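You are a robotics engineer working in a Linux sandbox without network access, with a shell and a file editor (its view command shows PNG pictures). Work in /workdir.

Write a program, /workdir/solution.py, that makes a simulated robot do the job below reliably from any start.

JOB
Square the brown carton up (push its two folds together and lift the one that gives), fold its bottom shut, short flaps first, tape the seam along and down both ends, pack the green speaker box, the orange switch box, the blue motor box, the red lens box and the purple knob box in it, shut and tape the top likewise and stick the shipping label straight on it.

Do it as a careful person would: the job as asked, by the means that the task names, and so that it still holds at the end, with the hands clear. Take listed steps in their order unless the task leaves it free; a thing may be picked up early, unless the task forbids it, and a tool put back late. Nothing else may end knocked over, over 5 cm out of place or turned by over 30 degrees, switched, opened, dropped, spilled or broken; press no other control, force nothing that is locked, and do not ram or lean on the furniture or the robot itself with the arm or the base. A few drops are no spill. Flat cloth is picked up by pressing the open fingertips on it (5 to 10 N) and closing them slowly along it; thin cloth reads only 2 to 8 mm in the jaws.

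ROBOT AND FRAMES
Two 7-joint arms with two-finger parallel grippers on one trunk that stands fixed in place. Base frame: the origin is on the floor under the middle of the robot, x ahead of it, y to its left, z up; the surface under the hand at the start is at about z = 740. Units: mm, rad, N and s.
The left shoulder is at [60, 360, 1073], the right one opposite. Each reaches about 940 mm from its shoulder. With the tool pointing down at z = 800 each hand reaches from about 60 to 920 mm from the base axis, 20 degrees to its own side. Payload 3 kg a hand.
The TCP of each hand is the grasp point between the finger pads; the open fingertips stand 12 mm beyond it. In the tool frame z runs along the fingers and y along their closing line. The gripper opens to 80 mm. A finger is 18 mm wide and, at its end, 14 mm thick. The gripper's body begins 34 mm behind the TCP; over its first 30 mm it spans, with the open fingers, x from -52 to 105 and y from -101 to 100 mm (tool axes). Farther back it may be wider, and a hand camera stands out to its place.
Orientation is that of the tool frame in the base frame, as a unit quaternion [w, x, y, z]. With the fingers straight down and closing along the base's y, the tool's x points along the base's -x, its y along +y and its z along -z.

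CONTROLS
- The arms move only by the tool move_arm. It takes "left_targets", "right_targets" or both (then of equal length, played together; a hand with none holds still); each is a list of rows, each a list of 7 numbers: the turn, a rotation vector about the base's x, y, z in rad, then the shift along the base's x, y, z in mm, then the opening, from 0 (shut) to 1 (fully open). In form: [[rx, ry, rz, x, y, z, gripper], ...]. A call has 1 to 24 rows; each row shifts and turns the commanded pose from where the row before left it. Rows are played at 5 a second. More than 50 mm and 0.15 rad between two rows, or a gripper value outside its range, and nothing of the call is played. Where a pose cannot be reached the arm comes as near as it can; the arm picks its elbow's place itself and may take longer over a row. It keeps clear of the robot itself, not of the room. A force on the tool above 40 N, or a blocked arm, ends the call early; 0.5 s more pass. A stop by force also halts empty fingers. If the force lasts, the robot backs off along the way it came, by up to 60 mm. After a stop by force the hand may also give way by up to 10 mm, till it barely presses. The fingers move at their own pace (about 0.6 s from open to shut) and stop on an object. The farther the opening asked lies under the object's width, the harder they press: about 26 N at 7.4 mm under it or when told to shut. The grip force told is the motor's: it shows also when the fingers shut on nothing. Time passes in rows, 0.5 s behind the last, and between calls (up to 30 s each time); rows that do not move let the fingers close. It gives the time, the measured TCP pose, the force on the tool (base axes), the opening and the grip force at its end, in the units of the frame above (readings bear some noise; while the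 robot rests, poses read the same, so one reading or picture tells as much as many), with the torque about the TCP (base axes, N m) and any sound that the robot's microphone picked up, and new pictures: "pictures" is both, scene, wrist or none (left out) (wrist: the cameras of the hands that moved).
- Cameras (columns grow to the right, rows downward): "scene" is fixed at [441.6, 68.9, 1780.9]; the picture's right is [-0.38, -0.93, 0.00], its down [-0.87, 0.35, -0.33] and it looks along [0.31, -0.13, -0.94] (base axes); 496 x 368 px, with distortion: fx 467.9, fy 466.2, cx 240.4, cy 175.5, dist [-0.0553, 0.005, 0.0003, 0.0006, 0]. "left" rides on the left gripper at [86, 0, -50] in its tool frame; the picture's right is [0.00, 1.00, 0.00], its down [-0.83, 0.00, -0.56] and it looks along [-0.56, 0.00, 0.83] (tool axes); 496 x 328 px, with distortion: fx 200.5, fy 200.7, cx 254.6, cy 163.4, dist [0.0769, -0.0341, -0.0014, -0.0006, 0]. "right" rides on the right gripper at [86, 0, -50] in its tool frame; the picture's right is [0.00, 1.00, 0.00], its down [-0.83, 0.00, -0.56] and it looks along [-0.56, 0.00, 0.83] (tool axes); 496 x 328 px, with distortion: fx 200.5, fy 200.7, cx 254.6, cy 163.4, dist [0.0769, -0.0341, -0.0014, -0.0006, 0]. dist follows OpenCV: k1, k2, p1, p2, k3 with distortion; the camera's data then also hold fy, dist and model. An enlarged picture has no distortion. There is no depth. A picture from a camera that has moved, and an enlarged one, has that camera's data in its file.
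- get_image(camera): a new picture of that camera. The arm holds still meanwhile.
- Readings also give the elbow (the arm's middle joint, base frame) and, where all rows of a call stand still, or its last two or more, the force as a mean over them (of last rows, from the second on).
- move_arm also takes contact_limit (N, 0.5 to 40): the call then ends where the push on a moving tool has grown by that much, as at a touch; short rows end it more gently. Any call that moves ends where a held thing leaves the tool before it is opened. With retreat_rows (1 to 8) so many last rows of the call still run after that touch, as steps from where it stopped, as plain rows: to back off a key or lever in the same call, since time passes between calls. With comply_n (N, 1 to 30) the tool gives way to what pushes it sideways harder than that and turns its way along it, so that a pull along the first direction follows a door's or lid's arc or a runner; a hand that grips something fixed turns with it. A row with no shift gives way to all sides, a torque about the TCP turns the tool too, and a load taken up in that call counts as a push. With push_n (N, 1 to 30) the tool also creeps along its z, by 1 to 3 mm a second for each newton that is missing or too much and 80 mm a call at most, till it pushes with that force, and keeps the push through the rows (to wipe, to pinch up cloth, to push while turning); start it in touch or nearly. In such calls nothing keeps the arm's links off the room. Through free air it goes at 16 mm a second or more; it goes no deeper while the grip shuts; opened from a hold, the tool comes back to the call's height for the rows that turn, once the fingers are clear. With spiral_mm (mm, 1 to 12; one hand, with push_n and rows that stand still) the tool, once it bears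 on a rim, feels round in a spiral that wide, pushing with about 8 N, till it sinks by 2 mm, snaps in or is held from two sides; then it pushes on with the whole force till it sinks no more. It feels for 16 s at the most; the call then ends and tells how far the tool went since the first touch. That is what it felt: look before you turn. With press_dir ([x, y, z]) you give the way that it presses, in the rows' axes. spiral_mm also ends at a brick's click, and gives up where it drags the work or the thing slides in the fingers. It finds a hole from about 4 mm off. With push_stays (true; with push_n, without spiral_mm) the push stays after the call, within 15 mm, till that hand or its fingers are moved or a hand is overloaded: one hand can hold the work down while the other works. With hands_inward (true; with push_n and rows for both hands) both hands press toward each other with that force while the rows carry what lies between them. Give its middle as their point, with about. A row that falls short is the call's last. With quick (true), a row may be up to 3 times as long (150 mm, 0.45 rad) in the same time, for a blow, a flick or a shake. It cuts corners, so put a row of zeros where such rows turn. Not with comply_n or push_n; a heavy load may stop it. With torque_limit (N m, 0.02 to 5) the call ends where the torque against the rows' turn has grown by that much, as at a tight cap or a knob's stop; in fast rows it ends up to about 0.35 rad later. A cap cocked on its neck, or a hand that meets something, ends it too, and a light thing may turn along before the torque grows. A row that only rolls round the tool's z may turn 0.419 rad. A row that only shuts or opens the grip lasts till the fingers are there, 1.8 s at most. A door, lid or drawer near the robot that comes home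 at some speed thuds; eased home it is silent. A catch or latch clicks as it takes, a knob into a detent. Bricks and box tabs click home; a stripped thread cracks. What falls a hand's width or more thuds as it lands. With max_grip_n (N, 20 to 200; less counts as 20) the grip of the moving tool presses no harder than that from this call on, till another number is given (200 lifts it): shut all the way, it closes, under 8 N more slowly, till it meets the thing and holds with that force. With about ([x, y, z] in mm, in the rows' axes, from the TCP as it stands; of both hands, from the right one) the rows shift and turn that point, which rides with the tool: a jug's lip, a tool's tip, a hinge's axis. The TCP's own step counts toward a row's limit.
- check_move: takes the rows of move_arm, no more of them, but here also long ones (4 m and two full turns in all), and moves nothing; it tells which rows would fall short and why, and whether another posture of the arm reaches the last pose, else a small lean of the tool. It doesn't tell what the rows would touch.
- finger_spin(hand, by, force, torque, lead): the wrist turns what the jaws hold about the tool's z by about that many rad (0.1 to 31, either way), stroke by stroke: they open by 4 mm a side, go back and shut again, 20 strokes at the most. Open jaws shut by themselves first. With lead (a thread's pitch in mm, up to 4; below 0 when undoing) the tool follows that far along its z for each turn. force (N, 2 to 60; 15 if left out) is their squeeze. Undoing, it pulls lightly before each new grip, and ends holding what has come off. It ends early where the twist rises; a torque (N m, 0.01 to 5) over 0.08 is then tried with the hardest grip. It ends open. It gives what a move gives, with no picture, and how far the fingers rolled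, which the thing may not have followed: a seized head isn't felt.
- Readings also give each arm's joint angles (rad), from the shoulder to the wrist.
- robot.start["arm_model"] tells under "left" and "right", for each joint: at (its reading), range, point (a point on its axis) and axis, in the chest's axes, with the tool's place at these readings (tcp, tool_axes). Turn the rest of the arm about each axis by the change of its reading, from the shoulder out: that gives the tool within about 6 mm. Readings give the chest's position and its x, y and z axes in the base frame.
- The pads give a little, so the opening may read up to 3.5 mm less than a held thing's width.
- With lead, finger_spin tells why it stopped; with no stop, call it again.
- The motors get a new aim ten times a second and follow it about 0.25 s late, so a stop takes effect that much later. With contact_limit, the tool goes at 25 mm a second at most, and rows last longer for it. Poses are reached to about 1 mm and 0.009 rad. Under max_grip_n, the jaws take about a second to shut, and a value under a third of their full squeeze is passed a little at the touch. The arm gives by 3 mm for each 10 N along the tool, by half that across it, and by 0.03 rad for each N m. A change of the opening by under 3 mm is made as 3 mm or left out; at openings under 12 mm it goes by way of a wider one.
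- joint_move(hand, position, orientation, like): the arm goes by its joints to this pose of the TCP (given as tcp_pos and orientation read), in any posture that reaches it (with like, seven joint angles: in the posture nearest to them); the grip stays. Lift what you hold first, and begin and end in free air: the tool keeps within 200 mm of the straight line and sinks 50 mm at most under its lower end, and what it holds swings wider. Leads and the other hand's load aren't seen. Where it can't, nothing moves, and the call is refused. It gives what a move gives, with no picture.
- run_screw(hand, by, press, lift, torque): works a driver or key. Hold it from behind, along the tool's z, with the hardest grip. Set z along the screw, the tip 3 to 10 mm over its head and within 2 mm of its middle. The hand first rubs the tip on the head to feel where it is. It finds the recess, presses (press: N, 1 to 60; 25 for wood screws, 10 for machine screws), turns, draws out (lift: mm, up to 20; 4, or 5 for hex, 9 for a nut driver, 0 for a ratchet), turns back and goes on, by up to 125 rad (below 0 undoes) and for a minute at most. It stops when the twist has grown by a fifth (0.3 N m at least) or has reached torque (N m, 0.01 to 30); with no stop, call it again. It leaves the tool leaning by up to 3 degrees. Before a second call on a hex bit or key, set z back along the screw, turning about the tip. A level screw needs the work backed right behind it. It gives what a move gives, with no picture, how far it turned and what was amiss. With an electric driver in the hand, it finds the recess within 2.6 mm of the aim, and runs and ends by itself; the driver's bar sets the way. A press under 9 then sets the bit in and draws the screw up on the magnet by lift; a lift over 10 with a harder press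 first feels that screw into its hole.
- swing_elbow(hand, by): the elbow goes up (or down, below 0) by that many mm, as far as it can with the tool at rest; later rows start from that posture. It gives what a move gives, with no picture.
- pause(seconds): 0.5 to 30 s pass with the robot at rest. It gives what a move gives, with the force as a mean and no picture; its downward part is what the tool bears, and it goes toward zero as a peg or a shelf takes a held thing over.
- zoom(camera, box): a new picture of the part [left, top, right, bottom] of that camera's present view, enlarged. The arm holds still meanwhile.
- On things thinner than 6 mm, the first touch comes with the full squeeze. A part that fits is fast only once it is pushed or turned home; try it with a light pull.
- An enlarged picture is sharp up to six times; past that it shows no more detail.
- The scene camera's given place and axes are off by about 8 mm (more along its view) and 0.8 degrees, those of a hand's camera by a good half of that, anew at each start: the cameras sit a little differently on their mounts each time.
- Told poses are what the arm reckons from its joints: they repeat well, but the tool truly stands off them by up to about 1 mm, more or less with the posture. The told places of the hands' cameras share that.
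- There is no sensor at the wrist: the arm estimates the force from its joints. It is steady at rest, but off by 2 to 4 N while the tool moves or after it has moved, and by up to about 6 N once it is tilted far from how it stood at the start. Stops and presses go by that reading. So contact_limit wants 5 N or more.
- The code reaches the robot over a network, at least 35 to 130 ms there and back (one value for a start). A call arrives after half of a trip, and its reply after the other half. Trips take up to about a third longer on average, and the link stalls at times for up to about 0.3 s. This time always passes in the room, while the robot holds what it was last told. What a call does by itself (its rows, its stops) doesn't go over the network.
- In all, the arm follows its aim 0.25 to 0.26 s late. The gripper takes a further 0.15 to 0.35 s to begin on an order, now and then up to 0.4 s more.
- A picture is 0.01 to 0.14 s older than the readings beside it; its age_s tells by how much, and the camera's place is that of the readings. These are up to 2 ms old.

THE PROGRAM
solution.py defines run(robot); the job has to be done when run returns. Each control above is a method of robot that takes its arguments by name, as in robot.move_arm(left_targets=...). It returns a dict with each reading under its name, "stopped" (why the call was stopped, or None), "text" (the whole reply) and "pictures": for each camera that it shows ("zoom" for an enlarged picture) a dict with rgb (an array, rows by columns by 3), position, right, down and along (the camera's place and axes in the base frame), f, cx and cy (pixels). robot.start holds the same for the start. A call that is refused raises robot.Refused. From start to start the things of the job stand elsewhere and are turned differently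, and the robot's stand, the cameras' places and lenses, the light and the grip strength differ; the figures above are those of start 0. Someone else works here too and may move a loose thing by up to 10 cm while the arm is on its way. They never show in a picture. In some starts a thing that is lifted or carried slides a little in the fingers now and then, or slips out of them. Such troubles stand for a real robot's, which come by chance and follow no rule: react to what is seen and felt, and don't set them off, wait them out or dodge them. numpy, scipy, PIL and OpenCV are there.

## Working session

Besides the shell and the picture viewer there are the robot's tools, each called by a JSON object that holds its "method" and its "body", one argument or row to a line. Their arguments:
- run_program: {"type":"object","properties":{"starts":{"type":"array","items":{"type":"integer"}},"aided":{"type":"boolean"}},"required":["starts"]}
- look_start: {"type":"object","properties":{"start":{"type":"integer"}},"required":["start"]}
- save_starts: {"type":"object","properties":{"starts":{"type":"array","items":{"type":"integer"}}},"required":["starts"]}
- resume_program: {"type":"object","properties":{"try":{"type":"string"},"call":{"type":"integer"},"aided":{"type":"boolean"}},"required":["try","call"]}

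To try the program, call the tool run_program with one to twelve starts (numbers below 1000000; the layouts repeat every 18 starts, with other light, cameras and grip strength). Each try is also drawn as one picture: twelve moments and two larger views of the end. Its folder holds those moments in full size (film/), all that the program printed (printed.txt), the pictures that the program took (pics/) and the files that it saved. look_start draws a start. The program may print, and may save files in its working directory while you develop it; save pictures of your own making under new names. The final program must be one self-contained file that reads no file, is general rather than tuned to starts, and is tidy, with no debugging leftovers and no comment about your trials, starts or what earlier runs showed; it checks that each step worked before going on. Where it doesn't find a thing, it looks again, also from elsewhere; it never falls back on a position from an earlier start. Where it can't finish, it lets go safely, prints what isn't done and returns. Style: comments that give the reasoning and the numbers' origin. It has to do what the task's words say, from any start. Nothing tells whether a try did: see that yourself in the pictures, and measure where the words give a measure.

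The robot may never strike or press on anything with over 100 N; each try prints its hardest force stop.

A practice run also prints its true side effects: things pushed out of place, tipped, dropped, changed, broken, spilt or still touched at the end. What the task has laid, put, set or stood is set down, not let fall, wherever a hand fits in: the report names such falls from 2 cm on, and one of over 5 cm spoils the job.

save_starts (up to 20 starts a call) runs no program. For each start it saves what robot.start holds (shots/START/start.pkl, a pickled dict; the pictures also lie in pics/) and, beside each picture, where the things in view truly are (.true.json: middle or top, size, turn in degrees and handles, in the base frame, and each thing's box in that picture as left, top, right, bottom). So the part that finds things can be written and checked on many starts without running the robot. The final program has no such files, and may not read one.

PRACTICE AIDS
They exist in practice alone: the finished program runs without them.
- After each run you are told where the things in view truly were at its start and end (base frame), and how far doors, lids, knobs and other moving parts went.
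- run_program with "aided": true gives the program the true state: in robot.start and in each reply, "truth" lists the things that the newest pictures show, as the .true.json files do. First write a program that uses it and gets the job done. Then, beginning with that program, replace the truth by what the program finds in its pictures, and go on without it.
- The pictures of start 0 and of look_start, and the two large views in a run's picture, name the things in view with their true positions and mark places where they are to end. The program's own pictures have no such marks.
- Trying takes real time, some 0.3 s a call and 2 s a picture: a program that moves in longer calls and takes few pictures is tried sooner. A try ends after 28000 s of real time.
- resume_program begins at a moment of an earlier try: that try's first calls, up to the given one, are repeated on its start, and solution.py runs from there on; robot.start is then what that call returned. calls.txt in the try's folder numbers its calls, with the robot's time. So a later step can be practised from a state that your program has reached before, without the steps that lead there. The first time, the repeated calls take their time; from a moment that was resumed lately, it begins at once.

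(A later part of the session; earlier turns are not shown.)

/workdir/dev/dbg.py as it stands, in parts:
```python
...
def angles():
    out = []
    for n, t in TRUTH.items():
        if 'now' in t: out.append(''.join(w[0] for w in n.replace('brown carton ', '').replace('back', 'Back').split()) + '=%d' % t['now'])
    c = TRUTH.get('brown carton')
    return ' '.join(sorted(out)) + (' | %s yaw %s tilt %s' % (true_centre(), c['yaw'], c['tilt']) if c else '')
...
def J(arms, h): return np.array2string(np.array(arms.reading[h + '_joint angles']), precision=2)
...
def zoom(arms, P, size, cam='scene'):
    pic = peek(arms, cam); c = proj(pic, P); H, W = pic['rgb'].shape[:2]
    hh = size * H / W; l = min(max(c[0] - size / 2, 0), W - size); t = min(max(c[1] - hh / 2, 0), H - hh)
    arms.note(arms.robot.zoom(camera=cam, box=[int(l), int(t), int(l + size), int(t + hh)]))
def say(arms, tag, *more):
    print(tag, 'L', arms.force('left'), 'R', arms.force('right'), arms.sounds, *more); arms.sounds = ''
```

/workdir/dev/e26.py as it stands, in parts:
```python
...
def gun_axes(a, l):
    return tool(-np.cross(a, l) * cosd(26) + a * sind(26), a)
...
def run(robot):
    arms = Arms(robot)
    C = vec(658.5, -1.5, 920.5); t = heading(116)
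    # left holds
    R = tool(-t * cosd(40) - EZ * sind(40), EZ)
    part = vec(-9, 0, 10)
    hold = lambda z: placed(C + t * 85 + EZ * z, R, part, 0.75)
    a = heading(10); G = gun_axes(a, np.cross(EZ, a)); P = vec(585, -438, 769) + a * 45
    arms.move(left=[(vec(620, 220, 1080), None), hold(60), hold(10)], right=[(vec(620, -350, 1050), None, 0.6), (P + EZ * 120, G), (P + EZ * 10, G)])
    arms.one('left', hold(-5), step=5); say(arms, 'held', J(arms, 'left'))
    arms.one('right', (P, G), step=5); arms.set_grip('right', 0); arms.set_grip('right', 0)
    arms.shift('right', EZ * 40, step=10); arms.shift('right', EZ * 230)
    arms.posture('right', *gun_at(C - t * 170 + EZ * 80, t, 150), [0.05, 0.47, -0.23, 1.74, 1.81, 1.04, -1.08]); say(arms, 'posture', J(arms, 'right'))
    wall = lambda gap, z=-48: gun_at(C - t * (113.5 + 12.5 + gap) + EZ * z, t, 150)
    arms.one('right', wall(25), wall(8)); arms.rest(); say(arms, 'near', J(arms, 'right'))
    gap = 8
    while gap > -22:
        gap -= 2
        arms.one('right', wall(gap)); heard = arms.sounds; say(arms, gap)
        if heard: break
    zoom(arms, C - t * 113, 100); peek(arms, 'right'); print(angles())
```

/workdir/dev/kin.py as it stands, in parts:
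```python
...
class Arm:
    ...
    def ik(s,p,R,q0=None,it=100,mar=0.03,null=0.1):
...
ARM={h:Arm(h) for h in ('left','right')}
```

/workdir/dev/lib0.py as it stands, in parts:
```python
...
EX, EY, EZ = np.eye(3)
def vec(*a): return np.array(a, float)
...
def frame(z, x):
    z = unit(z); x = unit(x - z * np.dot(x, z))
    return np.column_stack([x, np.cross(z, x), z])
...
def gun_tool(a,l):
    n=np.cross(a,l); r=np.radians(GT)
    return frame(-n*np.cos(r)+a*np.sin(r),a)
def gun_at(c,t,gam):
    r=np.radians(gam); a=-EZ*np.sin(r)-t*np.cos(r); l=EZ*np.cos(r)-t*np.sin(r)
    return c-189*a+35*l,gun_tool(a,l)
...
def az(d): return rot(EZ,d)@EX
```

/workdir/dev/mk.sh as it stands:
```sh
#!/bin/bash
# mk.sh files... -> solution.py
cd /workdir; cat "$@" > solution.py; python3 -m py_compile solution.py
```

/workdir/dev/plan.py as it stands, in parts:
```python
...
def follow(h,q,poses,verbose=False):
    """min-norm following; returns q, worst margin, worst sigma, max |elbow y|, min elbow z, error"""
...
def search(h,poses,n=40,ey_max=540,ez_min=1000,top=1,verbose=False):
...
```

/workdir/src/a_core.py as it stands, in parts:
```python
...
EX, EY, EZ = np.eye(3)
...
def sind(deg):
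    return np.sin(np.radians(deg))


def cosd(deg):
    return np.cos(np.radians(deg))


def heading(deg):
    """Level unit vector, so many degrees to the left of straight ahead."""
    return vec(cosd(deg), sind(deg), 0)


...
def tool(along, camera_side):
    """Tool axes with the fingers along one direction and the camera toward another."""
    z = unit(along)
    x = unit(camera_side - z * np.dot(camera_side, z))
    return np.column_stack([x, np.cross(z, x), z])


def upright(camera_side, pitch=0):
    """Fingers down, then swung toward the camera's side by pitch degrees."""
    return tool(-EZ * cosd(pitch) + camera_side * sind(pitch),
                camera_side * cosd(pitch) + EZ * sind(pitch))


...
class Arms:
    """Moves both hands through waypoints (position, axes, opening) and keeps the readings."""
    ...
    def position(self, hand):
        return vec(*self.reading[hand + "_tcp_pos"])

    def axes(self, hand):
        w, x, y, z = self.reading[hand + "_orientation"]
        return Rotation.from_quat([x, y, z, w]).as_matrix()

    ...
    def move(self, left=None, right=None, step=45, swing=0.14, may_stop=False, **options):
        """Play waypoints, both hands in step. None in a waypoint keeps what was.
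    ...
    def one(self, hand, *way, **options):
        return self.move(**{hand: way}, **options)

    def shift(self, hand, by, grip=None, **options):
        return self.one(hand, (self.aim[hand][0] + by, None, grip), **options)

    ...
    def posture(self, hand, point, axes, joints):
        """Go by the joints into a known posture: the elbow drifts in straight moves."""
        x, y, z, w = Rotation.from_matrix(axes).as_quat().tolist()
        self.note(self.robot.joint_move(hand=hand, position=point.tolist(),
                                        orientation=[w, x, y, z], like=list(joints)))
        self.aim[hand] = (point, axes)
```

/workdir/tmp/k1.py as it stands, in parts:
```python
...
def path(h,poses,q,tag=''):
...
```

```bash
cd /workdir; cat dev/kin.py dev/plan.py; tail -12 runs/042_start12/calls.txt
```

```text
import pickle, numpy as np
from scipy.spatial.transform import Rotation as Rot
from scipy.optimize import least_squares
AM=pickle.load(open('/workdir/shots/0/start.pkl','rb'))['arm_model']
CH=np.array([0,0,1073.])
def rodr(a,t):
    K=np.array([[0,-a[2],a[1]],[a[2],0,-a[0]],[-a[1],a[0],0]])
    return np.eye(3)+np.sin(t)*K+(1-np.cos(t))*K@K
class Arm:
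    def __init__(s,h):
        m=AM[h]; s.at=np.array(m['at']); s.rng=np.array(m['range']); s.P=np.array(m['point'])+CH
        s.A=np.array(m['axis']); s.A/=np.linalg.norm(s.A,axis=1)[:,None]
        s.tcp=np.array(m['tcp'])+CH; s.R=Rot.from_matrix(np.array(m['tool_axes']).T).as_matrix()
    def fk(s,q,full=False):
        R=np.eye(3); t=np.zeros(3); P=[];A=[]
        for i in range(7):
            P.append(R@s.P[i]+t); A.append(R@s.A[i])
            Q=rodr(s.A[i],q[i]-s.at[i]); t=t+R@(s.P[i]-Q@s.P[i]); R=R@Q
        if full: return R@s.tcp+t,R@s.R,np.array(P),np.array(A)
        return R@s.tcp+t,R@s.R
    def ik(s,p,R,q0=None,it=100,mar=0.03,null=0.1):
        q=(s.at if q0 is None else q0).copy(); mid=s.rng.mean(1); half=(s.rng[:,1]-s.rng[:,0])/2
        for k in range(it):
            a,B,P,A=s.fk(q,True)
            e=np.r_[(p-a)/300,Rot.from_matrix(R@B.T).as_rotvec()]
            if np.linalg.norm(e)<1e-4 and k>10: break
            J=np.vstack([np.cross(A,a-P).T/300,A.T])
            Ji=J.T@np.linalg.inv(J@J.T+1e-3*np.eye(6))
            u=(q-mid)/half
            dq=Ji@e+(np.eye(7)-np.linalg.pinv(J)@J)@(-null*u**5*(k<it*0.7))
            n=np.abs(dq).max()
            if n>0.3: dq*=0.3/n
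            q=np.clip(q+dq,s.rng[:,0]+mar,s.rng[:,1]-mar)
        a,B=s.fk(q)
        return q,np.linalg.norm(p-a),np.linalg.norm(Rot.from_matrix(R@B.T).as_rotvec())
    def margin(s,q): return np.minimum(q-s.rng[:,0],s.rng[:,1]-q)
    def best(s,p,R,n=20,seed=0):
        rs=np.random.RandomState(seed); out=[]
        for k in range(n):
            q0=s.at if k==0 else s.rng[:,0]+rs.rand(7)*(s.rng[:,1]-s.rng[:,0])
            q,e,r=s.ik(p,R,q0)
            if e<2 and r<0.02: out.append((s.margin(q).min(),q))
        return sorted(out,key=lambda x:-x[0])
ARM={h:Arm(h) for h in ('left','right')}
import sys; sys.path.insert(0,'/workdir/dev')
from kin import *
from lib0 import vec,unit,rot,frame,DOWN,EX,EY,EZ,gun_at,gun_tool
np.set_printoptions(precision=2,suppress=True,linewidth=200)
def jac(A,q):
    a,B,P,X=A.fk(q,True); return a,B,np.vstack([np.cross(X,a-P).T/1000,X.T]),P
def logm(R):
    c=np.clip((np.trace(R)-1)/2,-1,1); t=np.arccos(c); v=np.array([R[2,1]-R[1,2],R[0,2]-R[2,0],R[1,0]-R[0,1]])/2
    return v*(t/np.sin(t) if 1e-6<t<3.1 else 1) if t<3.1 else Rot.from_matrix(R).as_rotvec()
def follow(h,q,poses,verbose=False):
    """min-norm following; returns q, worst margin, worst sigma, max |elbow y|, min elbow z, error"""
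    A=ARM[h]; mar=9; sig=9; ey=0; ez=9e9; err=0; ex=9e9
    for p1,R1 in poses:
        p0,R0=A.fk(q); rv=logm(R1@R0.T); n=int(max(np.linalg.norm(p1-p0)/30,np.linalg.norm(rv)/0.1))+1
        for i in range(1,n+1):
            p=p0+(p1-p0)*i/n; R=rodr(rv/(np.linalg.norm(rv)+1e-12),np.linalg.norm(rv)*i/n)@R0
            for it in range(2):
                a,B,J,P=jac(A,q); e=np.r_[(p-a)/1000,logm(R@B.T)]
                q=q+J.T@np.linalg.solve(J@J.T+1e-5*np.eye(6),e)
            mar=min(mar,A.margin(q).min()); sig=min(sig,np.linalg.svd(J,compute_uv=False)[-1]); ey=max(ey,abs(P[3][1])); ez=min(ez,P[3][2]); ex=min(ex,P[3][0])
        err=max(err,np.linalg.norm(A.fk(q)[0]-p1))
        if verbose: print('  ',p1.round(),q,'mar %.2f sig %.3f'%(A.margin(q).min(),np.linalg.svd(J,compute_uv=False)[-1]),'elbow',P[3].round(),'wrist',P[5].round())
        if err>5: break
    return q,mar,sig,ey,ez,err
def starts(h,p,R,n=40,seed=0):
    A=ARM[h]; rs=np.random.RandomState(seed); out=[]
    for k in range(n):
        q0=A.rng[:,0]+rs.rand(7)*(A.rng[:,1]-A.rng[:,0]); q0[:4]=[rs.uniform(-1.5,1.5),rs.uniform(-.3,1.2),rs.uniform(-1.5,1.5),2]
        q,e,r=A.ik(p,R,q0,it=40,null=0)
        if e<2 and r<0.02 and all(np.abs(q-o).max()>0.25 for o in out): out.append(q)
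    return out
def search(h,poses,n=40,ey_max=540,ez_min=1000,top=1,verbose=False):
    res=[]
    for q0 in starts(h,*poses[0],n=n):
        q,mar,sig,ey,ez,err=follow(h,q0,poses)
        if err<5 and ey<ey_max and ez>ez_min: res.append((min(mar,sig*8),mar,sig,ey,ez,q0))
    res.sort(key=lambda r:-r[0])
    if verbose and res: follow(h,res[0][-1],poses,True)
    return ['mar %.2f sig %.3f ey %d ez %d q0 %s'%r[1:] for r in res[:top]]
181 395.8 s move_arm
182 396.8 s move_arm
183 397.7 s move_arm
184 397.8 s get_image
185 403.6 s move_arm
186 405.8 s move_arm
187 407.0 s move_arm
188 407.9 s move_arm
189 409.6 s move_arm
190 410.8 s move_arm
191 412.2 s move_arm
192 414.8 s move_arm
```

View /workdir/runs/042_start12/film.png

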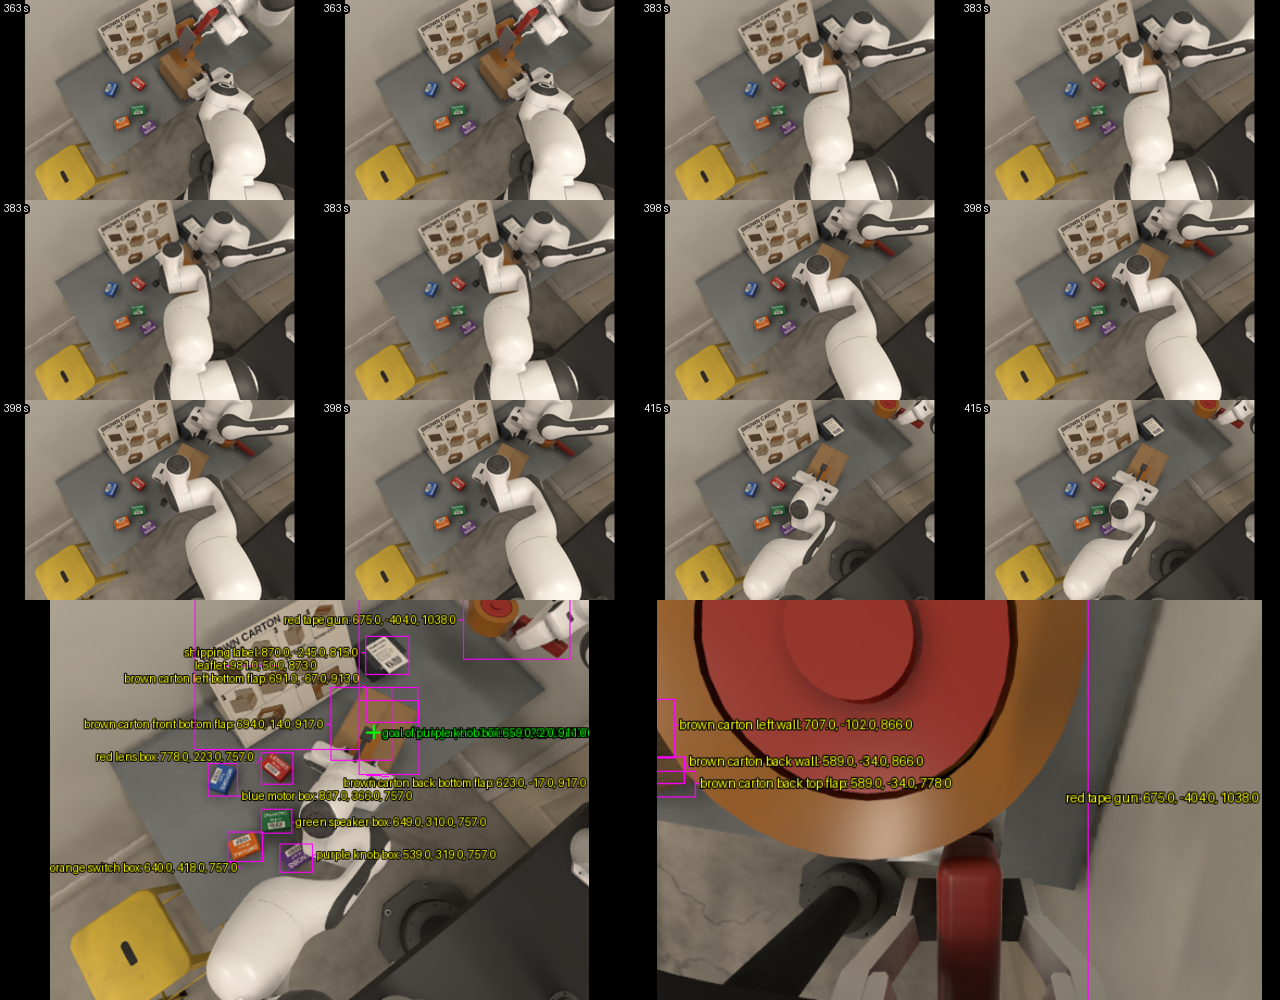

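```bash
cd /workdir; cat > tmp/p1.py <<'EOF'
import sys; sys.path.insert(0,'/workdir/dev')
from plan import *
from lib0 import az
C=vec(658.5,-1.5,920.5); t=az(116)
a=az(10); G=gun_tool(a,np.cross(EZ,a)); P=vec(585,-438,769)+a*45
poses=[(P,G),(P+EZ*270,G),gun_at(C-t*170+EZ*80,t,150),gun_at(C-t*150-EZ*48,t,150),gun_at(C-t*120-EZ*48,t,150),gun_at(C-t*120+EZ*0,t,150),gun_at(C-t*110+EZ*10,t,110),gun_at(C+t*30+EZ*10,t,100),gun_at(C+t*30+EZ*10,t,145)]
print(search('right',poses,n=60,top=4,verbose=True))
EOF
python3 tmp/p1.py
```

```text
   [ 629. -430.  769.] [ 0.9   0.98 -0.96  2.15  1.94  0.68  1.53] mar 0.54 sig 0.201 elbow [ 291. -175. 1211.] wrist [ 527. -359.  956.]
   [ 629. -430. 1039.] [ 1.44  0.62 -1.67  2.26  1.17  0.81  2.04] mar 0.03 sig 0.129 elbow [ 164. -196. 1336.] wrist [ 490. -375. 1208.]
   [ 812. -317. 1065.] [ 0.82  0.9  -1.22  1.79  2.3   1.47 -0.87] mar 0.57 sig 0.167 elbow [ 297. -219. 1249.] wrist [ 623. -411. 1142.]
   [ 804. -299.  937.] [ 0.76  1.04 -1.06  1.81  2.45  1.49 -1.04] mar 0.42 sig 0.178 elbow [ 321. -209. 1200.] wrist [ 621. -395. 1028.]
   [ 791. -272.  937.] [ 0.84  1.   -1.06  1.87  2.46  1.46 -1.06] mar 0.40 sig 0.182 elbow [ 306. -195. 1210.] wrist [ 608. -369. 1029.]
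   [ 791. -272.  985.] [ 0.88  0.93 -1.13  1.89  2.4   1.44 -1.01] mar 0.46 sig 0.179 elbow [ 292. -195. 1233.] wrist [ 606. -367. 1073.]
   [ 749. -188. 1096.] [ 1.44  0.94 -1.52  2.    2.24  1.02 -1.28] mar 0.62 sig 0.180 elbow [ 175. -116. 1256.] wrist [ 547. -224. 1190.]
   [ 675.  -35. 1111.] [ 1.81  1.06 -1.57  2.02  2.23  0.69 -1.17] mar 0.64 sig 0.188 elbow [  73.  -73. 1229.] wrist [ 463.  -61. 1184.]
   [ 722. -132. 1010.] [ 1.35  0.84 -1.26  2.09  2.48  1.19 -1.06] mar 0.38 sig 0.178 elbow [ 191. -132. 1267.] wrist [ 537. -221. 1104.]
['mar 0.03 sig 0.104 ey 230 ez 1199 q0 [ 0.9   0.98 -0.96  2.15  1.94  0.68  1.53]', 'mar -0.15 sig 0.039 ey 536 ez 1201 q0 [-0.44  0.76  0.35  1.78  2.83 -0.21 -0.12]', 'mar -0.17 sig 0.067 ey 490 ez 1240 q0 [-0.45  0.76  0.41  1.81  2.58 -0.21  0.14]', 'mar -0.29 sig 0.036 ey 514 ez 1259 q0 [-0.46  0.73  0.49  1.95  1.99 -0.19  0.78]']
```

```bash
cd /workdir; cat > tmp/p1.py <<'EOF'
import sys; sys.path.insert(0,'/workdir/dev')
from plan import *
from lib0 import az
print(ARM['right'].rng.T); print(ARM['left'].rng.T)
C=vec(658.5,-1.5,920.5)
a=az(10); G=gun_tool(a,np.cross(EZ,a)); P=vec(585,-438,769)+a*45
q0=np.array([0.141, 0.201, 0.082, 1.953, -0.019, 0.988, 0.232])
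for T in (116,100,90):
  t=az(T); print(T)
  poses=[(vec(620,-350,1050),frame(-EZ,-EY)),(P+EZ*120,G),(P,G),(P+EZ*270,G),(vec(650,-400,1100),gun_tool(az(90),az(180))),gun_at(C-t*170+EZ*80,t,150),gun_at(C-t*150-EZ*48,t,150),gun_at(C-t*120+EZ*0,t,150),gun_at(C-t*110+EZ*10,t,110),gun_at(C+t*30+EZ*10,t,100),gun_at(C+t*30+EZ*10,t,145)]
  print(follow('right',q0,poses,True)[1:])
EOF
python3 tmp/p1.py
```

```text
[[-2.86 -1.73 -2.86  0.1  -2.86 -0.58 -3.65]
 [ 2.86  1.73  2.86  3.04  2.86  3.12  2.08]]
[[-2.86 -1.73 -2.86  0.1  -2.86 -0.58 -3.65]
 [ 2.86  1.73  2.86  3.04  2.86  3.12  2.08]]
116
   [ 620. -350. 1050.] [-0.06  0.06  0.08  2.05 -0.01  1.03 -1.55] mar 0.98 sig 0.196 elbow [ 160. -359. 1384.] wrist [ 532. -352. 1257.]
   [ 629. -430.  889.] [-0.62  0.32  0.49  2.41  0.15  0.01 -3.65] mar 0.00 sig 0.105 elbow [ 220. -427. 1350.] wrist [ 464. -416. 1042.]
   [ 629. -430.  769.] [-0.48  0.66  0.34  2.32  0.1  -0.23 -3.67] mar -0.02 sig 0.180 elbow [ 299. -453. 1275.] wrist [ 464. -414.  921.]
   [ 629. -430. 1039.] [-0.84 -0.05  0.71  2.35  0.39  0.42 -3.76] mar -0.11 sig 0.114 elbow [ 131. -358. 1392.] wrist [ 467. -405. 1194.]
   [ 650. -400. 1100.] [-0.82  0.2   0.67  1.82  0.34  1.26 -4.99] mar -1.34 sig 0.151 elbow [ 183. -417. 1370.] wrist [ 565. -470. 1297.]
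   [ 812. -317. 1065.] [-0.99  0.89  1.22  1.76  1.08  0.37 -7.28] mar -3.63 sig 0.139 elbow [ 269. -537. 1251.] wrist [ 628. -412. 1153.]
   [ 804. -299.  937.] [-0.95  1.16  1.19  1.75  1.13  0.28 -7.58] mar -3.93 sig 0.139 elbow [ 299. -560. 1172.] wrist [ 634. -401. 1045.]
   [ 791. -272.  985.] [-0.97  1.09  1.28  1.82  1.19  0.21 -7.57] mar -3.92 sig 0.130 elbow [ 289. -556. 1198.] wrist [ 620. -374. 1092.]
   [ 749. -188. 1096.] [-0.87  0.9   1.52  1.92  1.17 -0.36 -7.9 ] mar -4.26 sig 0.071 elbow [ 286. -499. 1263.] wrist [ 561. -224. 1215.]
   [ 675.  -35. 1111.] [-0.51  0.96  1.55  1.95  0.97 -0.8  -7.77] mar -4.12 sig 0.133 elbow [ 326. -416. 1254.] wrist [ 472.  -54. 1208.]
   [ 722. -132. 1010.] [-0.87  1.52  1.64  2.06  0.78 -0.46 -7.51] mar -3.86 sig 0.142 elbow [ 326. -549. 1093.] wrist [ 545. -224. 1115.]
(np.float64(-4.255522136494367), np.float64(0.06718573865907877), np.float64(559.5754120075874), np.float64(1093.0256153196194), np.float64(0.03460322440434404))
100
   [ 620. -350. 1050.] [-0.06  0.06  0.08  2.05 -0.01  1.03 -1.55] mar 0.98 sig 0.196 elbow [ 160. -359. 1384.] wrist [ 532. -352. 1257.]
   [ 629. -430.  889.] [-0.62  0.32  0.49  2.41  0.15  0.01 -3.65] mar 0.00 sig 0.105 elbow [ 220. -427. 1350.] wrist [ 464. -416. 1042.]
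   [ 629. -430.  769.] [-0.48  0.66  0.34  2.32  0.1  -0.23 -3.67] mar -0.02 sig 0.180 elbow [ 299. -453. 1275.] wrist [ 464. -414.  921.]
   [ 629. -430. 1039.] [-0.84 -0.05  0.71  2.35  0.39  0.42 -3.76] mar -0.11 sig 0.114 elbow [ 131. -358. 1392.] wrist [ 467. -405. 1194.]
   [ 650. -400. 1100.] [-0.82  0.2   0.67  1.82  0.34  1.26 -4.99] mar -1.34 sig 0.151 elbow [ 183. -417. 1370.] wrist [ 565. -470. 1297.]
   [ 719. -347. 1065.] [-0.89  0.25  0.85  2.12  2.06  0.63 -7.71] mar -4.06 sig 0.154 elbow [ 189. -421. 1367.] wrist [ 535. -405. 1180.]
   [ 716. -328.  937.] [-0.79  0.54  0.76  2.1   2.21  0.67 -8.1 ] mar -4.45 sig 0.182 elbow [ 252. -472. 1313.] wrist [ 551. -410. 1065.]
   [ 711. -298.  985.] [-0.79  0.42  0.83  2.14  2.27  0.62 -8.04] mar -4.39 sig 0.166 elbow [ 229. -445. 1339.] wrist [ 542. -376. 1112.]
   [ 695. -206. 1096.] [-0.36  0.16  0.64  1.94  2.86  0.08 -8.88] mar -5.23 sig 0.067 elbow [ 186. -355. 1374.] wrist [ 544. -240. 1262.]
   [ 665.  -38. 1111.] [  0.34   0.18   0.09   1.94   4.2    0.18 -10.22] mar -6.58 sig 0.096 elbow [ 185. -308. 1370.] wrist [ 523. -154. 1243.]
   [ 684. -144. 1010.] [-0.29  0.29  0.61  2.12  2.73  0.52 -8.28] mar -4.63 sig 0.164 elbow [ 220. -358. 1358.] wrist [ 525. -227. 1147.]
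(np.float64(-6.575428937104489), np.float64(0.06671130789971436), np.float64(471.78573414547594), np.float64(1275.4581826744516), np.float64(0.061706934619025725))
90
   [ 620. -350. 1050.] [-0.06  0.06  0.08  2.05 -0.01  1.03 -1.55] mar 0.98 sig 0.196 elbow [ 160. -359. 1384.] wrist [ 532. -352. 1257.]
   [ 629. -430.  889.] [-0.62  0.32  0.49  2.41  0.15  0.01 -3.65] mar 0.00 sig 0.105 elbow [ 220. -427. 1350.] wrist [ 464. -416. 1042.]
   [ 629. -430.  769.] [-0.48  0.66  0.34  2.32  0.1  -0.23 -3.67] mar -0.02 sig 0.180 elbow [ 299. -453. 1275.] wrist [ 464. -414.  921.]
   [ 629. -430. 1039.] [-0.84 -0.05  0.71  2.35  0.39  0.42 -3.76] mar -0.11 sig 0.114 elbow [ 131. -358. 1392.] wrist [ 467. -405. 1194.]
   [ 650. -400. 1100.] [-0.82  0.2   0.67  1.82  0.34  1.26 -4.99] mar -1.34 sig 0.151 elbow [ 183. -417. 1370.] wrist [ 565. -470. 1297.]
   [ 658. -353. 1065.] [-0.75 -0.02  0.69  2.36  2.38  0.68 -7.78] mar -4.14 sig 0.153 elbow [ 136. -359. 1391.] wrist [ 470. -383. 1184.]
   [ 658. -333.  937.] [-0.71  0.33  0.66  2.35  2.55  0.8  -8.21] mar -4.57 sig 0.179 elbow [ 216. -429. 1351.] wrist [ 485. -394. 1067.]
   [ 658. -303.  985.] [-0.7   0.19  0.72  2.36  2.61  0.72 -8.14] mar -4.49 sig 0.158 elbow [ 188. -396. 1371.] wrist [ 482. -358. 1114.]
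   [ 658. -209. 1096.] [-0.46  0.03  0.67  2.1   3.52  0.14 -9.42] mar -5.77 sig 0.071 elbow [ 150. -347. 1387.] wrist [ 512. -264. 1259.]
   [ 658.  -39. 1111.] [ -0.21   0.18   0.74   2.02   4.42   0.46 -10.39] mar -6.74 sig 0.158 elbow [ 184. -330. 1374.] wrist [ 493. -134. 1231.]
   [ 658. -146. 1010.] [-0.62  0.29  0.96  2.22  3.15  0.56 -8.67] mar -5.02 sig 0.126 elbow [ 209. -384. 1362.] wrist [ 500. -232. 1146.]
(np.float64(-6.744760250410463), np.float64(0.07140953571507663), np.float64(453.43620487953575), np.float64(1275.4581826744516), np.float64(0.13080090587351734))
```

```bash
cd /workdir; cat > tmp/p2.py <<'EOF'
import json,glob,pickle
import numpy as np
for s in range(18):
    T={}
    for f in glob.glob(f'shots/{s}/pics/*.true.json'):
        d=json.load(open(f))
        for t in (d if isinstance(d,list) else d.get('things',[])): T[t['name']]=t
    g=T.get('red tape gun'); c=T.get('brown carton'); l=T.get('shipping label')
    print(s,'gun',g and (g['centre'],g['yaw'],g.get('handles')),'carton',c and (c['centre'][:2],c['yaw']),'label',l and (l['centre'][:2],l['yaw']))
EOF
python3 tmp/p2.py; python3 -c "
import json;d=json.load(open('/workdir/shots/12/pics/000_scene.true.json'));print(str(d)[:1500])"
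```

```text
0 gun None carton ([664.0, -163.0], -75.0) label ([943.0, -450.0], -88.0)
1 gun None carton ([700.0, 15.0], -90.0) label ([870.0, -295.0], -90.0)
2 gun None carton ([737.0, -64.0], -94.0) label ([908.0, -352.0], -80.0)
3 gun None carton ([660.0, -35.0], -92.0) label ([887.0, -343.0], -88.0)
4 gun None carton ([695.0, -23.0], -91.0) label ([931.0, -307.0], -87.0)
5 gun None carton ([694.0, -45.0], -95.0) label ([897.0, -354.0], -86.0)
6 gun None carton ([686.0, -33.0], -107.0) label ([870.0, -295.0], -90.0)
7 gun None carton ([672.0, 37.0], -91.0) label ([894.0, -304.0], -87.0)
8 gun None carton ([707.0, -70.0], -105.0) label ([907.0, -381.0], -91.0)
9 gun None carton ([682.0, -68.0], -77.0) label ([947.0, -366.0], -105.0)
10 gun None carton ([672.0, -103.0], -100.0) label ([907.0, -422.0], -94.0)
11 gun None carton ([671.0, -11.0], -84.0) label ([904.0, -318.0], -104.0)
12 gun None carton ([700.0, 65.0], -90.0) label ([870.0, -245.0], -90.0)
13 gun None carton ([739.0, -133.0], -100.0) label ([947.0, -395.0], -90.0)
14 gun ([674.0, -456.0, 769.0], 10.0, [[585.0, -489.0, 769.0]]) carton ([701.0, -19.0], -104.0) label ([870.0, -295.0], -90.0)
15 gun None carton ([707.0, -33.0], -87.0) label ([915.0, -356.0], -108.0)
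16 gun None carton ([656.0, -82.0], -99.0) label ([925.0, -417.0], -97.0)
17 gun None carton ([693.0, -176.0], -98.0) label ([930.0, -463.0], -115.0)
{'time_s': 0.0, 'things': [{'name': 'brown carton', 'centre': [700.0, 65.0, 742.0], 'size': [220.0, 101.0, 4.0], 'yaw': -90.0, 'tilt': 0, 'foot_top_z': [740.0, 743.0]}, {'name': 'green speaker box', 'centre': [649.0, 310.0, 757.0], 'size': [75.0, 50.0, 34.0], 'yaw': -117.0, 'tilt': 0, 'foot_top_z': [740.0, 774.0], 'box': [194, 192, 222, 214]}, {'name': 'brown carton inside', 'top': [655.0, 65.0, 818.0], 'size': [208.0, 138.0], 'yaw': -90.0}, {'name': 'orange switch box', 'centre': [640.0, 418.0, 757.0], 'size': [75.0, 50.0, 34.0], 'yaw': 77.0, 'tilt': 0, 'foot_top_z': [740.0, 774.0], 'box': [163, 213, 195, 240]}, {'name': 'blue motor box', 'centre': [837.0, 366.0, 757.0], 'size': [75.0, 50.0, 34.0], 'yaw': 125.0, 'tilt': 0, 'foot_top_z': [740.0, 774.0], 'box': [145, 150, 172, 180]}, {'name': 'red lens box', 'centre': [758.0, 228.0, 757.0], 'size': [75.0, 50.0, 34.0], 'yaw': -175.0, 'tilt': 0, 'foot_top_z': [740.0, 774.0], 'box': [196, 145, 225, 176]}, {'name': 'purple knob box', 'centre': [539.0, 319.0, 757.0], 'size': [75.0, 50.0, 34.0], 'yaw': 87.0, 'tilt': 0, 'foot_top_z': [740.0, 774.0], 'box': [211, 226, 224, 237]}, {'name': 'shipping label', 'centre': [870.0, -245.0, 815.0], 'size': [76.0, 114.0, 0.0], 'yaw': -90.0, 'tilt': 0, 'foot_top_z': [814.0, 816.0], 'box': [290, 33, 330, 68]}, {'name': 'brown carton back bottom flap', 'centre': [611.0, -85.0, 751.0], 'handles': [[581.0, -121.0, 751.0]], 'moves': 'turns', 'axis': [0.0, -1.0, 0.0], 'pivot': [649.0, -85.0, 751.0], '
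```

```bash
cd /workdir; cat > tmp/p1.py <<'EOF'
import sys; sys.path.insert(0,'/workdir/dev')
from plan import *
from lib0 import az
C=vec(658.5,-1.5,920.5); t=az(116)
A=ARM['right']
def path(H,y):
    a=az(y); G=gun_tool(a,np.cross(EZ,a)); P=vec(*H,769)+a*45
    return [(P+EZ*120,G),(P,G),(P+EZ*130,G),(vec(680,-400,1050),gun_tool(az(50),az(140))),gun_at(C-t*170+EZ*80,t,150),gun_at(C-t*150-EZ*48,t,150),gun_at(C-t*120+EZ*0,t,150),gun_at(C-t*110+EZ*10,t,110),gun_at(C+t*30+EZ*10,t,100),gun_at(C+t*30+EZ*10,t,145)]
for seed in ([1.0,.9,-1.1,2.1,1.9,.7,1.6],[1.2,1.1,-1.3,2.1,1.9,.9,1.5],[.8,.9,-.9,2.1,1.9,.6,1.6]):
  print(seed)
  for H,y in (((585,-438),10),((585,-438),-10),((585,-438),30),((560,-650),-10),((560,-650),20),((660,-650),-10),((660,-650),30),((660,-420),0)):
    p=path(H,y); q,e,r=A.ik(*p[0],np.array(seed),null=0)
    o=follow('right',q,p)
    print(H,y,q,'e%.0f'%e,'mar %.2f sig %.3f ey %d ez %d err %d'%o[1:],o[0])
EOF
python3 tmp/p1.py
```

```text
[1.0, 0.9, -1.1, 2.1, 1.9, 0.7, 1.6]
(585, -438) 10 [ 1.11  0.77 -1.23  2.26  1.62  0.71  1.74] e0 mar 0.32 sig 0.116 ey 266 ez 1206 err 0 [ 1.13  0.55 -0.97  2.05  2.34  1.   -1.25]
(585, -438) -10 [ 1.12  0.8  -1.2   2.26  1.57  0.55  2.05] e0 mar -0.07 sig 0.100 ey 278 ez 1197 err 0 [ 1.04  0.5  -0.87  2.04  2.32  0.96 -1.29]
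(585, -438) 30 [ 1.09  0.75 -1.26  2.26  1.58  0.87  1.42] e0 mar 0.50 sig 0.129 ey 257 ez 1216 err 0 [ 1.18  0.6  -1.04  2.06  2.37  1.04 -1.22]
(560, -650) -10 [ 0.64  0.92 -1.22  2.11  1.63  0.83  1.78] e0 mar 0.28 sig 0.128 ey 278 ez 1176 err 0 [ 1.18  0.59 -1.03  2.06  2.36  1.03 -1.23]
(560, -650) 20 [ 0.6   0.89 -1.25  2.09  1.57  1.08  1.31] e0 mar 0.46 sig 0.143 ey 293 ez 1187 err 0 [ 1.26  0.68 -1.14  2.07  2.41  1.1  -1.16]
(660, -650) -10 [ 0.51  1.07 -1.16  1.78  1.57  0.86  2.01] e0 mar 0.06 sig 0.130 ey 298 ez 1132 err 0 [ 1.19  0.61 -1.05  2.06  2.37  1.04 -1.22]
(660, -650) 30 [ 0.44  1.02 -1.15  1.74  1.53  1.18  1.35] e0 mar 0.45 sig 0.145 ey 321 ez 1148 err 0 [ 1.27  0.7  -1.16  2.07  2.41  1.11 -1.15]
(660, -420) 0 [ 1.01  0.95 -1.17  2.02  1.56  0.71  2.05] e0 mar -0.03 sig 0.122 ey 263 ez 1164 err 0 [ 1.14  0.57 -0.99  2.05  2.35  1.01 -1.24]
[1.2, 1.1, -1.3, 2.1, 1.9, 0.9, 1.5]
(585, -438) 10 [ 1.2   1.02 -1.37  2.27  1.75  0.93  1.77] e0 mar 0.30 sig 0.159 ey 220 ez 1160 err 0 [ 1.35  0.83 -1.26  2.09  2.48  1.19 -1.07]
(585, -438) -10 [ 1.14  0.83 -1.22  2.26  1.59  0.58  2.05] e0 mar -0.07 sig 0.106 ey 273 ez 1191 err 0 [ 1.08  0.52 -0.92  2.05  2.33  0.98 -1.28]
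(585, -438) 30 [ 1.17  0.99 -1.39  2.26  1.71  1.09  1.44] e0 mar 0.35 sig 0.164 ey 211 ez 1172 err 0 [ 1.38  0.9  -1.3   2.09  2.51  1.23 -1.02]
(560, -650) -10 [ 0.71  1.1  -1.34  2.11  1.74  0.99  1.8 ] e0 mar 0.27 sig 0.163 ey 249 ez 1138 err 0 [ 1.37  0.88 -1.29  2.09  2.5   1.22 -1.04]
(560, -650) 20 [ 0.66  1.07 -1.36  2.09  1.69  1.24  1.32] e0 mar 0.30 sig 0.171 ey 266 ez 1151 err 0 [ 1.41  0.99 -1.35  2.1   2.56  1.28 -0.96]
(660, -650) -10 [ 0.57  1.22 -1.29  1.78  1.7   1.    2.02] e0 mar 0.05 sig 0.165 ey 277 ez 1100 err 0 [ 1.38  0.91 -1.31  2.1   2.52  1.23 -1.01]
(660, -650) 30 [ 0.5   1.16 -1.29  1.74  1.67  1.31  1.36] e0 mar 0.28 sig 0.172 ey 300 ez 1118 err 0 [ 1.42  1.03 -1.37  2.11  2.58  1.29 -0.94]
(660, -420) 0 [ 1.04  1.02 -1.22  2.02  1.61  0.77  2.05] e0 mar -0.03 sig 0.137 ey 248 ez 1151 err 0 [ 1.23  0.64 -1.1   2.06  2.39  1.07 -1.19]
[0.8, 0.9, -0.9, 2.1, 1.9, 0.6, 1.6]
(585, -438) 10 [ 1.01  0.62 -1.1   2.26  1.52  0.56  1.74] e0 mar 0.31 sig 0.089 ey 289 ez 1231 err 0 [ 0.96  0.46 -0.78  2.04  2.3   0.92 -1.33]
(585, -438) -10 [ 1.11  0.78 -1.18  2.26  1.56  0.53  2.05] e0 mar -0.07 sig 0.096 ey 281 ez 1200 err 0 [ 1.02  0.49 -0.85  2.04  2.31  0.95 -1.3 ]
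(585, -438) 30 [ 0.99  0.6  -1.13  2.26  1.48  0.73  1.43] e0 mar 0.55 sig 0.095 ey 282 ez 1240 err 0 [ 1.01  0.48 -0.84  2.04  2.31  0.95 -1.31]
(560, -650) -10 [ 0.58  0.8  -1.13  2.11  1.55  0.72  1.78] e0 mar 0.28 sig 0.096 ey 300 ez 1198 err 0 [ 1.01  0.48 -0.84  2.04  2.31  0.95 -1.3 ]
(560, -650) 20 [ 0.54  0.78 -1.16  2.09  1.49  0.97  1.31] e0 mar 0.53 sig 0.112 ey 313 ez 1208 err 0 [ 1.11  0.54 -0.95  2.05  2.34  0.99 -1.26]
(660, -650) -10 [ 0.46  0.97 -1.06  1.78  1.48  0.77  2.01] e0 mar 0.05 sig 0.096 ey 316 ez 1152 err 0 [ 1.02  0.49 -0.84  2.04  2.31  0.95 -1.3 ]
(660, -650) 30 [ 0.38  0.93 -1.05  1.74  1.44  1.09  1.36] e0 mar 0.52 sig 0.113 ey 337 ez 1166 err 0 [ 1.11  0.54 -0.95  2.05  2.34  0.99 -1.26]
(660, -420) 0 [ 0.99  0.91 -1.13  2.02  1.53  0.67  2.05] e0 mar -0.03 sig 0.108 ey 271 ez 1172 err 0 [ 1.09  0.53 -0.93  2.05  2.33  0.98 -1.27]
```

```bash
cd /workdir; python3 - <<'EOF'
s=open('dev/e26.py').read()
s=s.replace("""    arms.move(left=[(vec(620, 220, 1080), None), hold(60), hold(10)], right=[(vec(620, -350, 1050), None, 0.6), (P + EZ * 120, G), (P + EZ * 10, G)])
""","""    arms.move(left=[(vec(620, 220, 1080), None), hold(60), hold(10)], right=[(vec(620, -350, 1050), None, 0.6), (None, upright(-EX))])
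    arms.posture('right', P + EZ * 200, G, [1.2, 1.0, -1.35, 2.2, 1.75, .9, 1.7]); say(arms, 'posture', J(arms, 'right'))
    arms.one('right', (P + EZ * 10, G))
""")
s=s.replace("""arms.shift('right', EZ * 230)
    arms.posture('right', *gun_at(C - t * 170 + EZ * 80, t, 150), [0.05, 0.47, -0.23, 1.74, 1.81, 1.04, -1.08]); say(arms, 'posture', J(arms, 'right'))
""","""arms.shift('right', EZ * 90)
    arms.one('right', (vec(680, -400, 1050), gun_axes(heading(50), heading(140))), gun_at(C - t * 170 + EZ * 80, t, 150), step=30, swing=0.1); say(arms, 'posture', J(arms, 'right'))
""")
open('dev/e26.py','w').write(s)
EOF
dev/mk.sh src/a_core.py dev/dbg.py dev/e26.py
```

```text
(no output)
```

{"method": "resume_program", "body": {
  "try": "041_start12",
  "call": 184,
  "aided": true
}}

```text
start 12: the program ran to its end; ended at 432 s after 22 calls; force stops 0; side effects: wj carton back bottom is still touched; wj carton front bottom is still touched; wj tape gun is still touched; picture: runs/043_start12/film.png
truly, at the start (base frame, mm): brown carton middle [700.0, 65.0, 742.0], turned -90.0 degrees; green speaker box middle [649.0, 310.0, 757.0], turned -117.0 degrees; brown carton inside top [655.0, 65.0, 818.0], turned -90.0 degrees; orange switch box middle [640.0, 418.0, 757.0], turned 77.0 degrees; blue motor box middle [837.0, 366.0, 757.0], turned 125.0 degrees; red lens box middle [758.0, 228.0, 757.0], turned -175.0 degrees; purple knob box middle [539.0, 319.0, 757.0], turned 87.0 degrees; shipping label middle [870.0, -245.0, 815.0], turned -90.0 degrees; brown carton back bottom flap middle [611.0, -85.0, 751.0], turned to 0.0 degrees (shut 90.0, open 0.0); brown carton back wall middle [700.0, -85.0, 751.0], turned to 178.0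 degrees (shut 90.0, open 0.0); brown carton back top flap middle [789.0, -85.0, 751.0], turned to 0.0 degrees (shut 90.0, open 0.0); brown carton front bottom flap middle [611.0, 65.0, 742.0], turned to 0.0 degrees (shut 90.0, open 0.0); brown carton left bottom flap middle [615.0, 100.0, 748.0], turned to 0.0 degrees (shut 90.0, open 0.0); brown carton left wall middle [700.0, 100.0, 748.0], turned to 2.0 degrees (shut 90.0, open 0.0); brown carton front top flap middle [789.0, 65.0, 742.0], turned to 0.0 degrees (shut 90.0, open 0.0); brown carton left top flap middle [785.0, 100.0, 748.0], turned to 0.0 degrees (shut 90.0, open 0.0)
truly, at the end (base frame, mm): brown carton middle [727.0, 31.0, 866.0], turned 116.0 degrees; green speaker box middle [649.0, 310.0, 757.0], turned -117.0 degrees; brown carton inside top [658.0, -3.0, 911.0], turned 116.0 degrees; orange switch box middle [640.0, 418.0, 757.0], turned 77.0 degrees; blue motor box middle [837.0, 366.0, 757.0], turned 125.0 degrees; red lens box middle [778.0, 223.0, 757.0], turned -166.0 degrees; purple knob box middle [539.0, 319.0, 757.0], turned 87.0 degrees; shipping label middle [870.0, -245.0, 815.0], turned -90.0 degrees; brown carton right bottom flap middle [625.0, 64.0, 913.0], turned to 89.9 degrees (shut 90.0, open 0.0); brown carton right wall middle [609.0, 99.0, 866.0], turned to 88.9 degrees (shut 90.0, open 0.0); red tape gun middle [778.0, -247.0, 898.0], turned 115.0 degrees; brown carton back bottom flap middle [622.0, -18.0, 917.0], turned to 90.2 degrees (shut 90.0, open 0.0); brown carton front bottom flap middle [693.0, 14.0, 917.0], turned to 90.2 degrees (shut 90.0, open 0.0); brown carton back wall middle [588.0, -34.0, 866.0], turned to 91.1 degrees (shut 90.0, open 0.0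); brown carton right top flap middle [609.0, 99.0, 781.0], turned to -0.0 degrees (shut 90.0, open 0.0); brown carton left bottom flap middle [690.0, -68.0, 913.0], turned to 89.9 degrees (shut 90.0, open 0.0)
truly, parts that move: brown carton back bottom flap turns from 90 (shut) to 0 (open) degrees: 0 at the start, 0 to 90.2 on the way, 90.2 at the end; brown carton back wall turns from 90 (shut) to 0 (open) degrees: 178 at the start, 91.1 to 178 on the way, 91.1 at the end; brown carton back top flap turns from 90 (shut) to 0 (open) degrees: 0 at the start, 0 to 0.7 on the way, 0.7 at the end; brown carton front bottom flap turns from 90 (shut) to 0 (open) degrees: 0 at the start, 0 to 90.2 on the way, 90.2 at the end; brown carton left bottom flap turns from 90 (shut) to 0 (open) degrees: 0 at the start, 0 to 89.9 on the way, 89.9 at the end; brown carton left wall turns from 90 (shut) to 0 (open) degrees: 2 at the start, 2 to 88.9 on the way, 88.9 at the end; brown carton front top flap turns from 90 (shut) to 0 (open) degrees: 0 at the start, 0 to 0.9 on the way, 0.9 at the end; brown carton left top flap turns from 90 (shut) to 0 (open) degrees: 0 at the start, 0 to 0 on the way, -0 at the end
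posture L [-0.2  0.7  2.3] R [-0.3  2.  -0.7]  [ 1.3   0.86 -1.52  2.28  1.5   0.9   1.88]
held L [-0.1  1.5 13.1] R [ 0.7  1.9 -0.5]  [-0.78  0.91  1.08  2.23 -0.93 -0.04 -3.42]
posture L [-0.8  0.5 13.2] R [ 0.6  0.  -7.1]  [ 0.77  0.8  -1.12  1.78  2.22  1.41 -0.92]
near L [-0.3  0.9 12.9] R [-1.2  1.2 -9.5]  [ 0.74  0.94 -0.97  1.84  2.38  1.42 -1.1 ]
6 L [ 0.2  0.5 12.6] R [ 0.   0.7 -8.6] 
4 L [-0.2  0.9 12.8] R [-0.1 -0.1 -9. ] 
2 L [-0.1  0.8 12.9] R [-0.2  0.8 -8.9] 
0 L [-0.1  0.8 12.8] R [ 0.3 -0.8 -9.4] 
-2 L [-0.6  1.2 13. ] R [ 3.2 -3.8 -7.7] heard: rip
Bbf=90 Btf=0 Bw=91 fbf=90 ftf=0 lbf=89 ltf=0 lw=88 rbf=89 rtf=0 rw=88 | [657.5  -1.5 866. ] yaw 116.0 tilt 90
```

```bash
cd /workdir; tail -4 runs/043_start12/calls.txt; ls runs/043_start12/pics | grep png | tail -4; cat > dev/e27.py <<'EOF'
TABLE=740.
def gun_axes(a, l):
    return tool(-np.cross(a, l) * cosd(26) + a * sind(26), a)
def gun_at(c, t, g):
    a = -EZ * sind(g) - t * cosd(g); l = EZ * cosd(g) - t * sind(g)
    return c - 189 * a + 35 * l, gun_axes(a, l)
def run(robot):
    arms = Arms(robot)
    C = vec(658.5, -1.5, 920.5); t = heading(116)
    arms.aim['right'] = (arms.position('right'), arms.axes('right'))
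    wall = lambda gap, z=-48: gun_at(C - t * (113.5 + 12.5 + gap) + EZ * z, t, 150)
    arms.shift('right', t * 2); say(arms, 'in')
    for z in (12, 12, 12, 12):
        arms.shift('right', EZ * z, step=6); say(arms, 'up')
    E = C - t * 113.5
    corner = lambda ph, g, d: gun_at(E + (12.5 - d) * (-t * cosd(ph) + EZ * sind(ph)), t, g)
    for ph, g in ((20, 145), (45, 135), (70, 120), (90, 105)):
        arms.one('right', corner(ph, g, 4), swing=0.05, step=10); say(arms, ph)
    top = lambda s, g, d=5: gun_at(C + t * s + EZ * (12.5 - d), t, g)
    for s in (-90, -60, -30, 0):
        arms.one('right', top(s, 100), step=10); say(arms, s, J(arms, 'right'))
    zoom(arms, C - t * 100, 100)
    for g in (115, 125, 132, 138, 144, 150):
        arms.one('right', top(0, g, 3), step=10, swing=0.05); say(arms, 'tilt %d' % g)
    arms.shift('right', EZ * 30, step=10); say(arms, 'lift 30')
    arms.shift('right', EZ * 70, step=10); say(arms, 'lift 100')
    arms.shift('right', -t * 150 + EZ * 50); say(arms, 'away')
    zoom(arms, C - t * 60, 100); print(angles())
EOF
dev/mk.sh src/a_core.py dev/dbg.py dev/e27.py
```

```text
203 432.0 s move_arm
204 432.1 s get_image
205 432.1 s zoom
206 432.2 s get_image
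239_scene.png
260_scene.png
261_zoom.png
262_right.png
```

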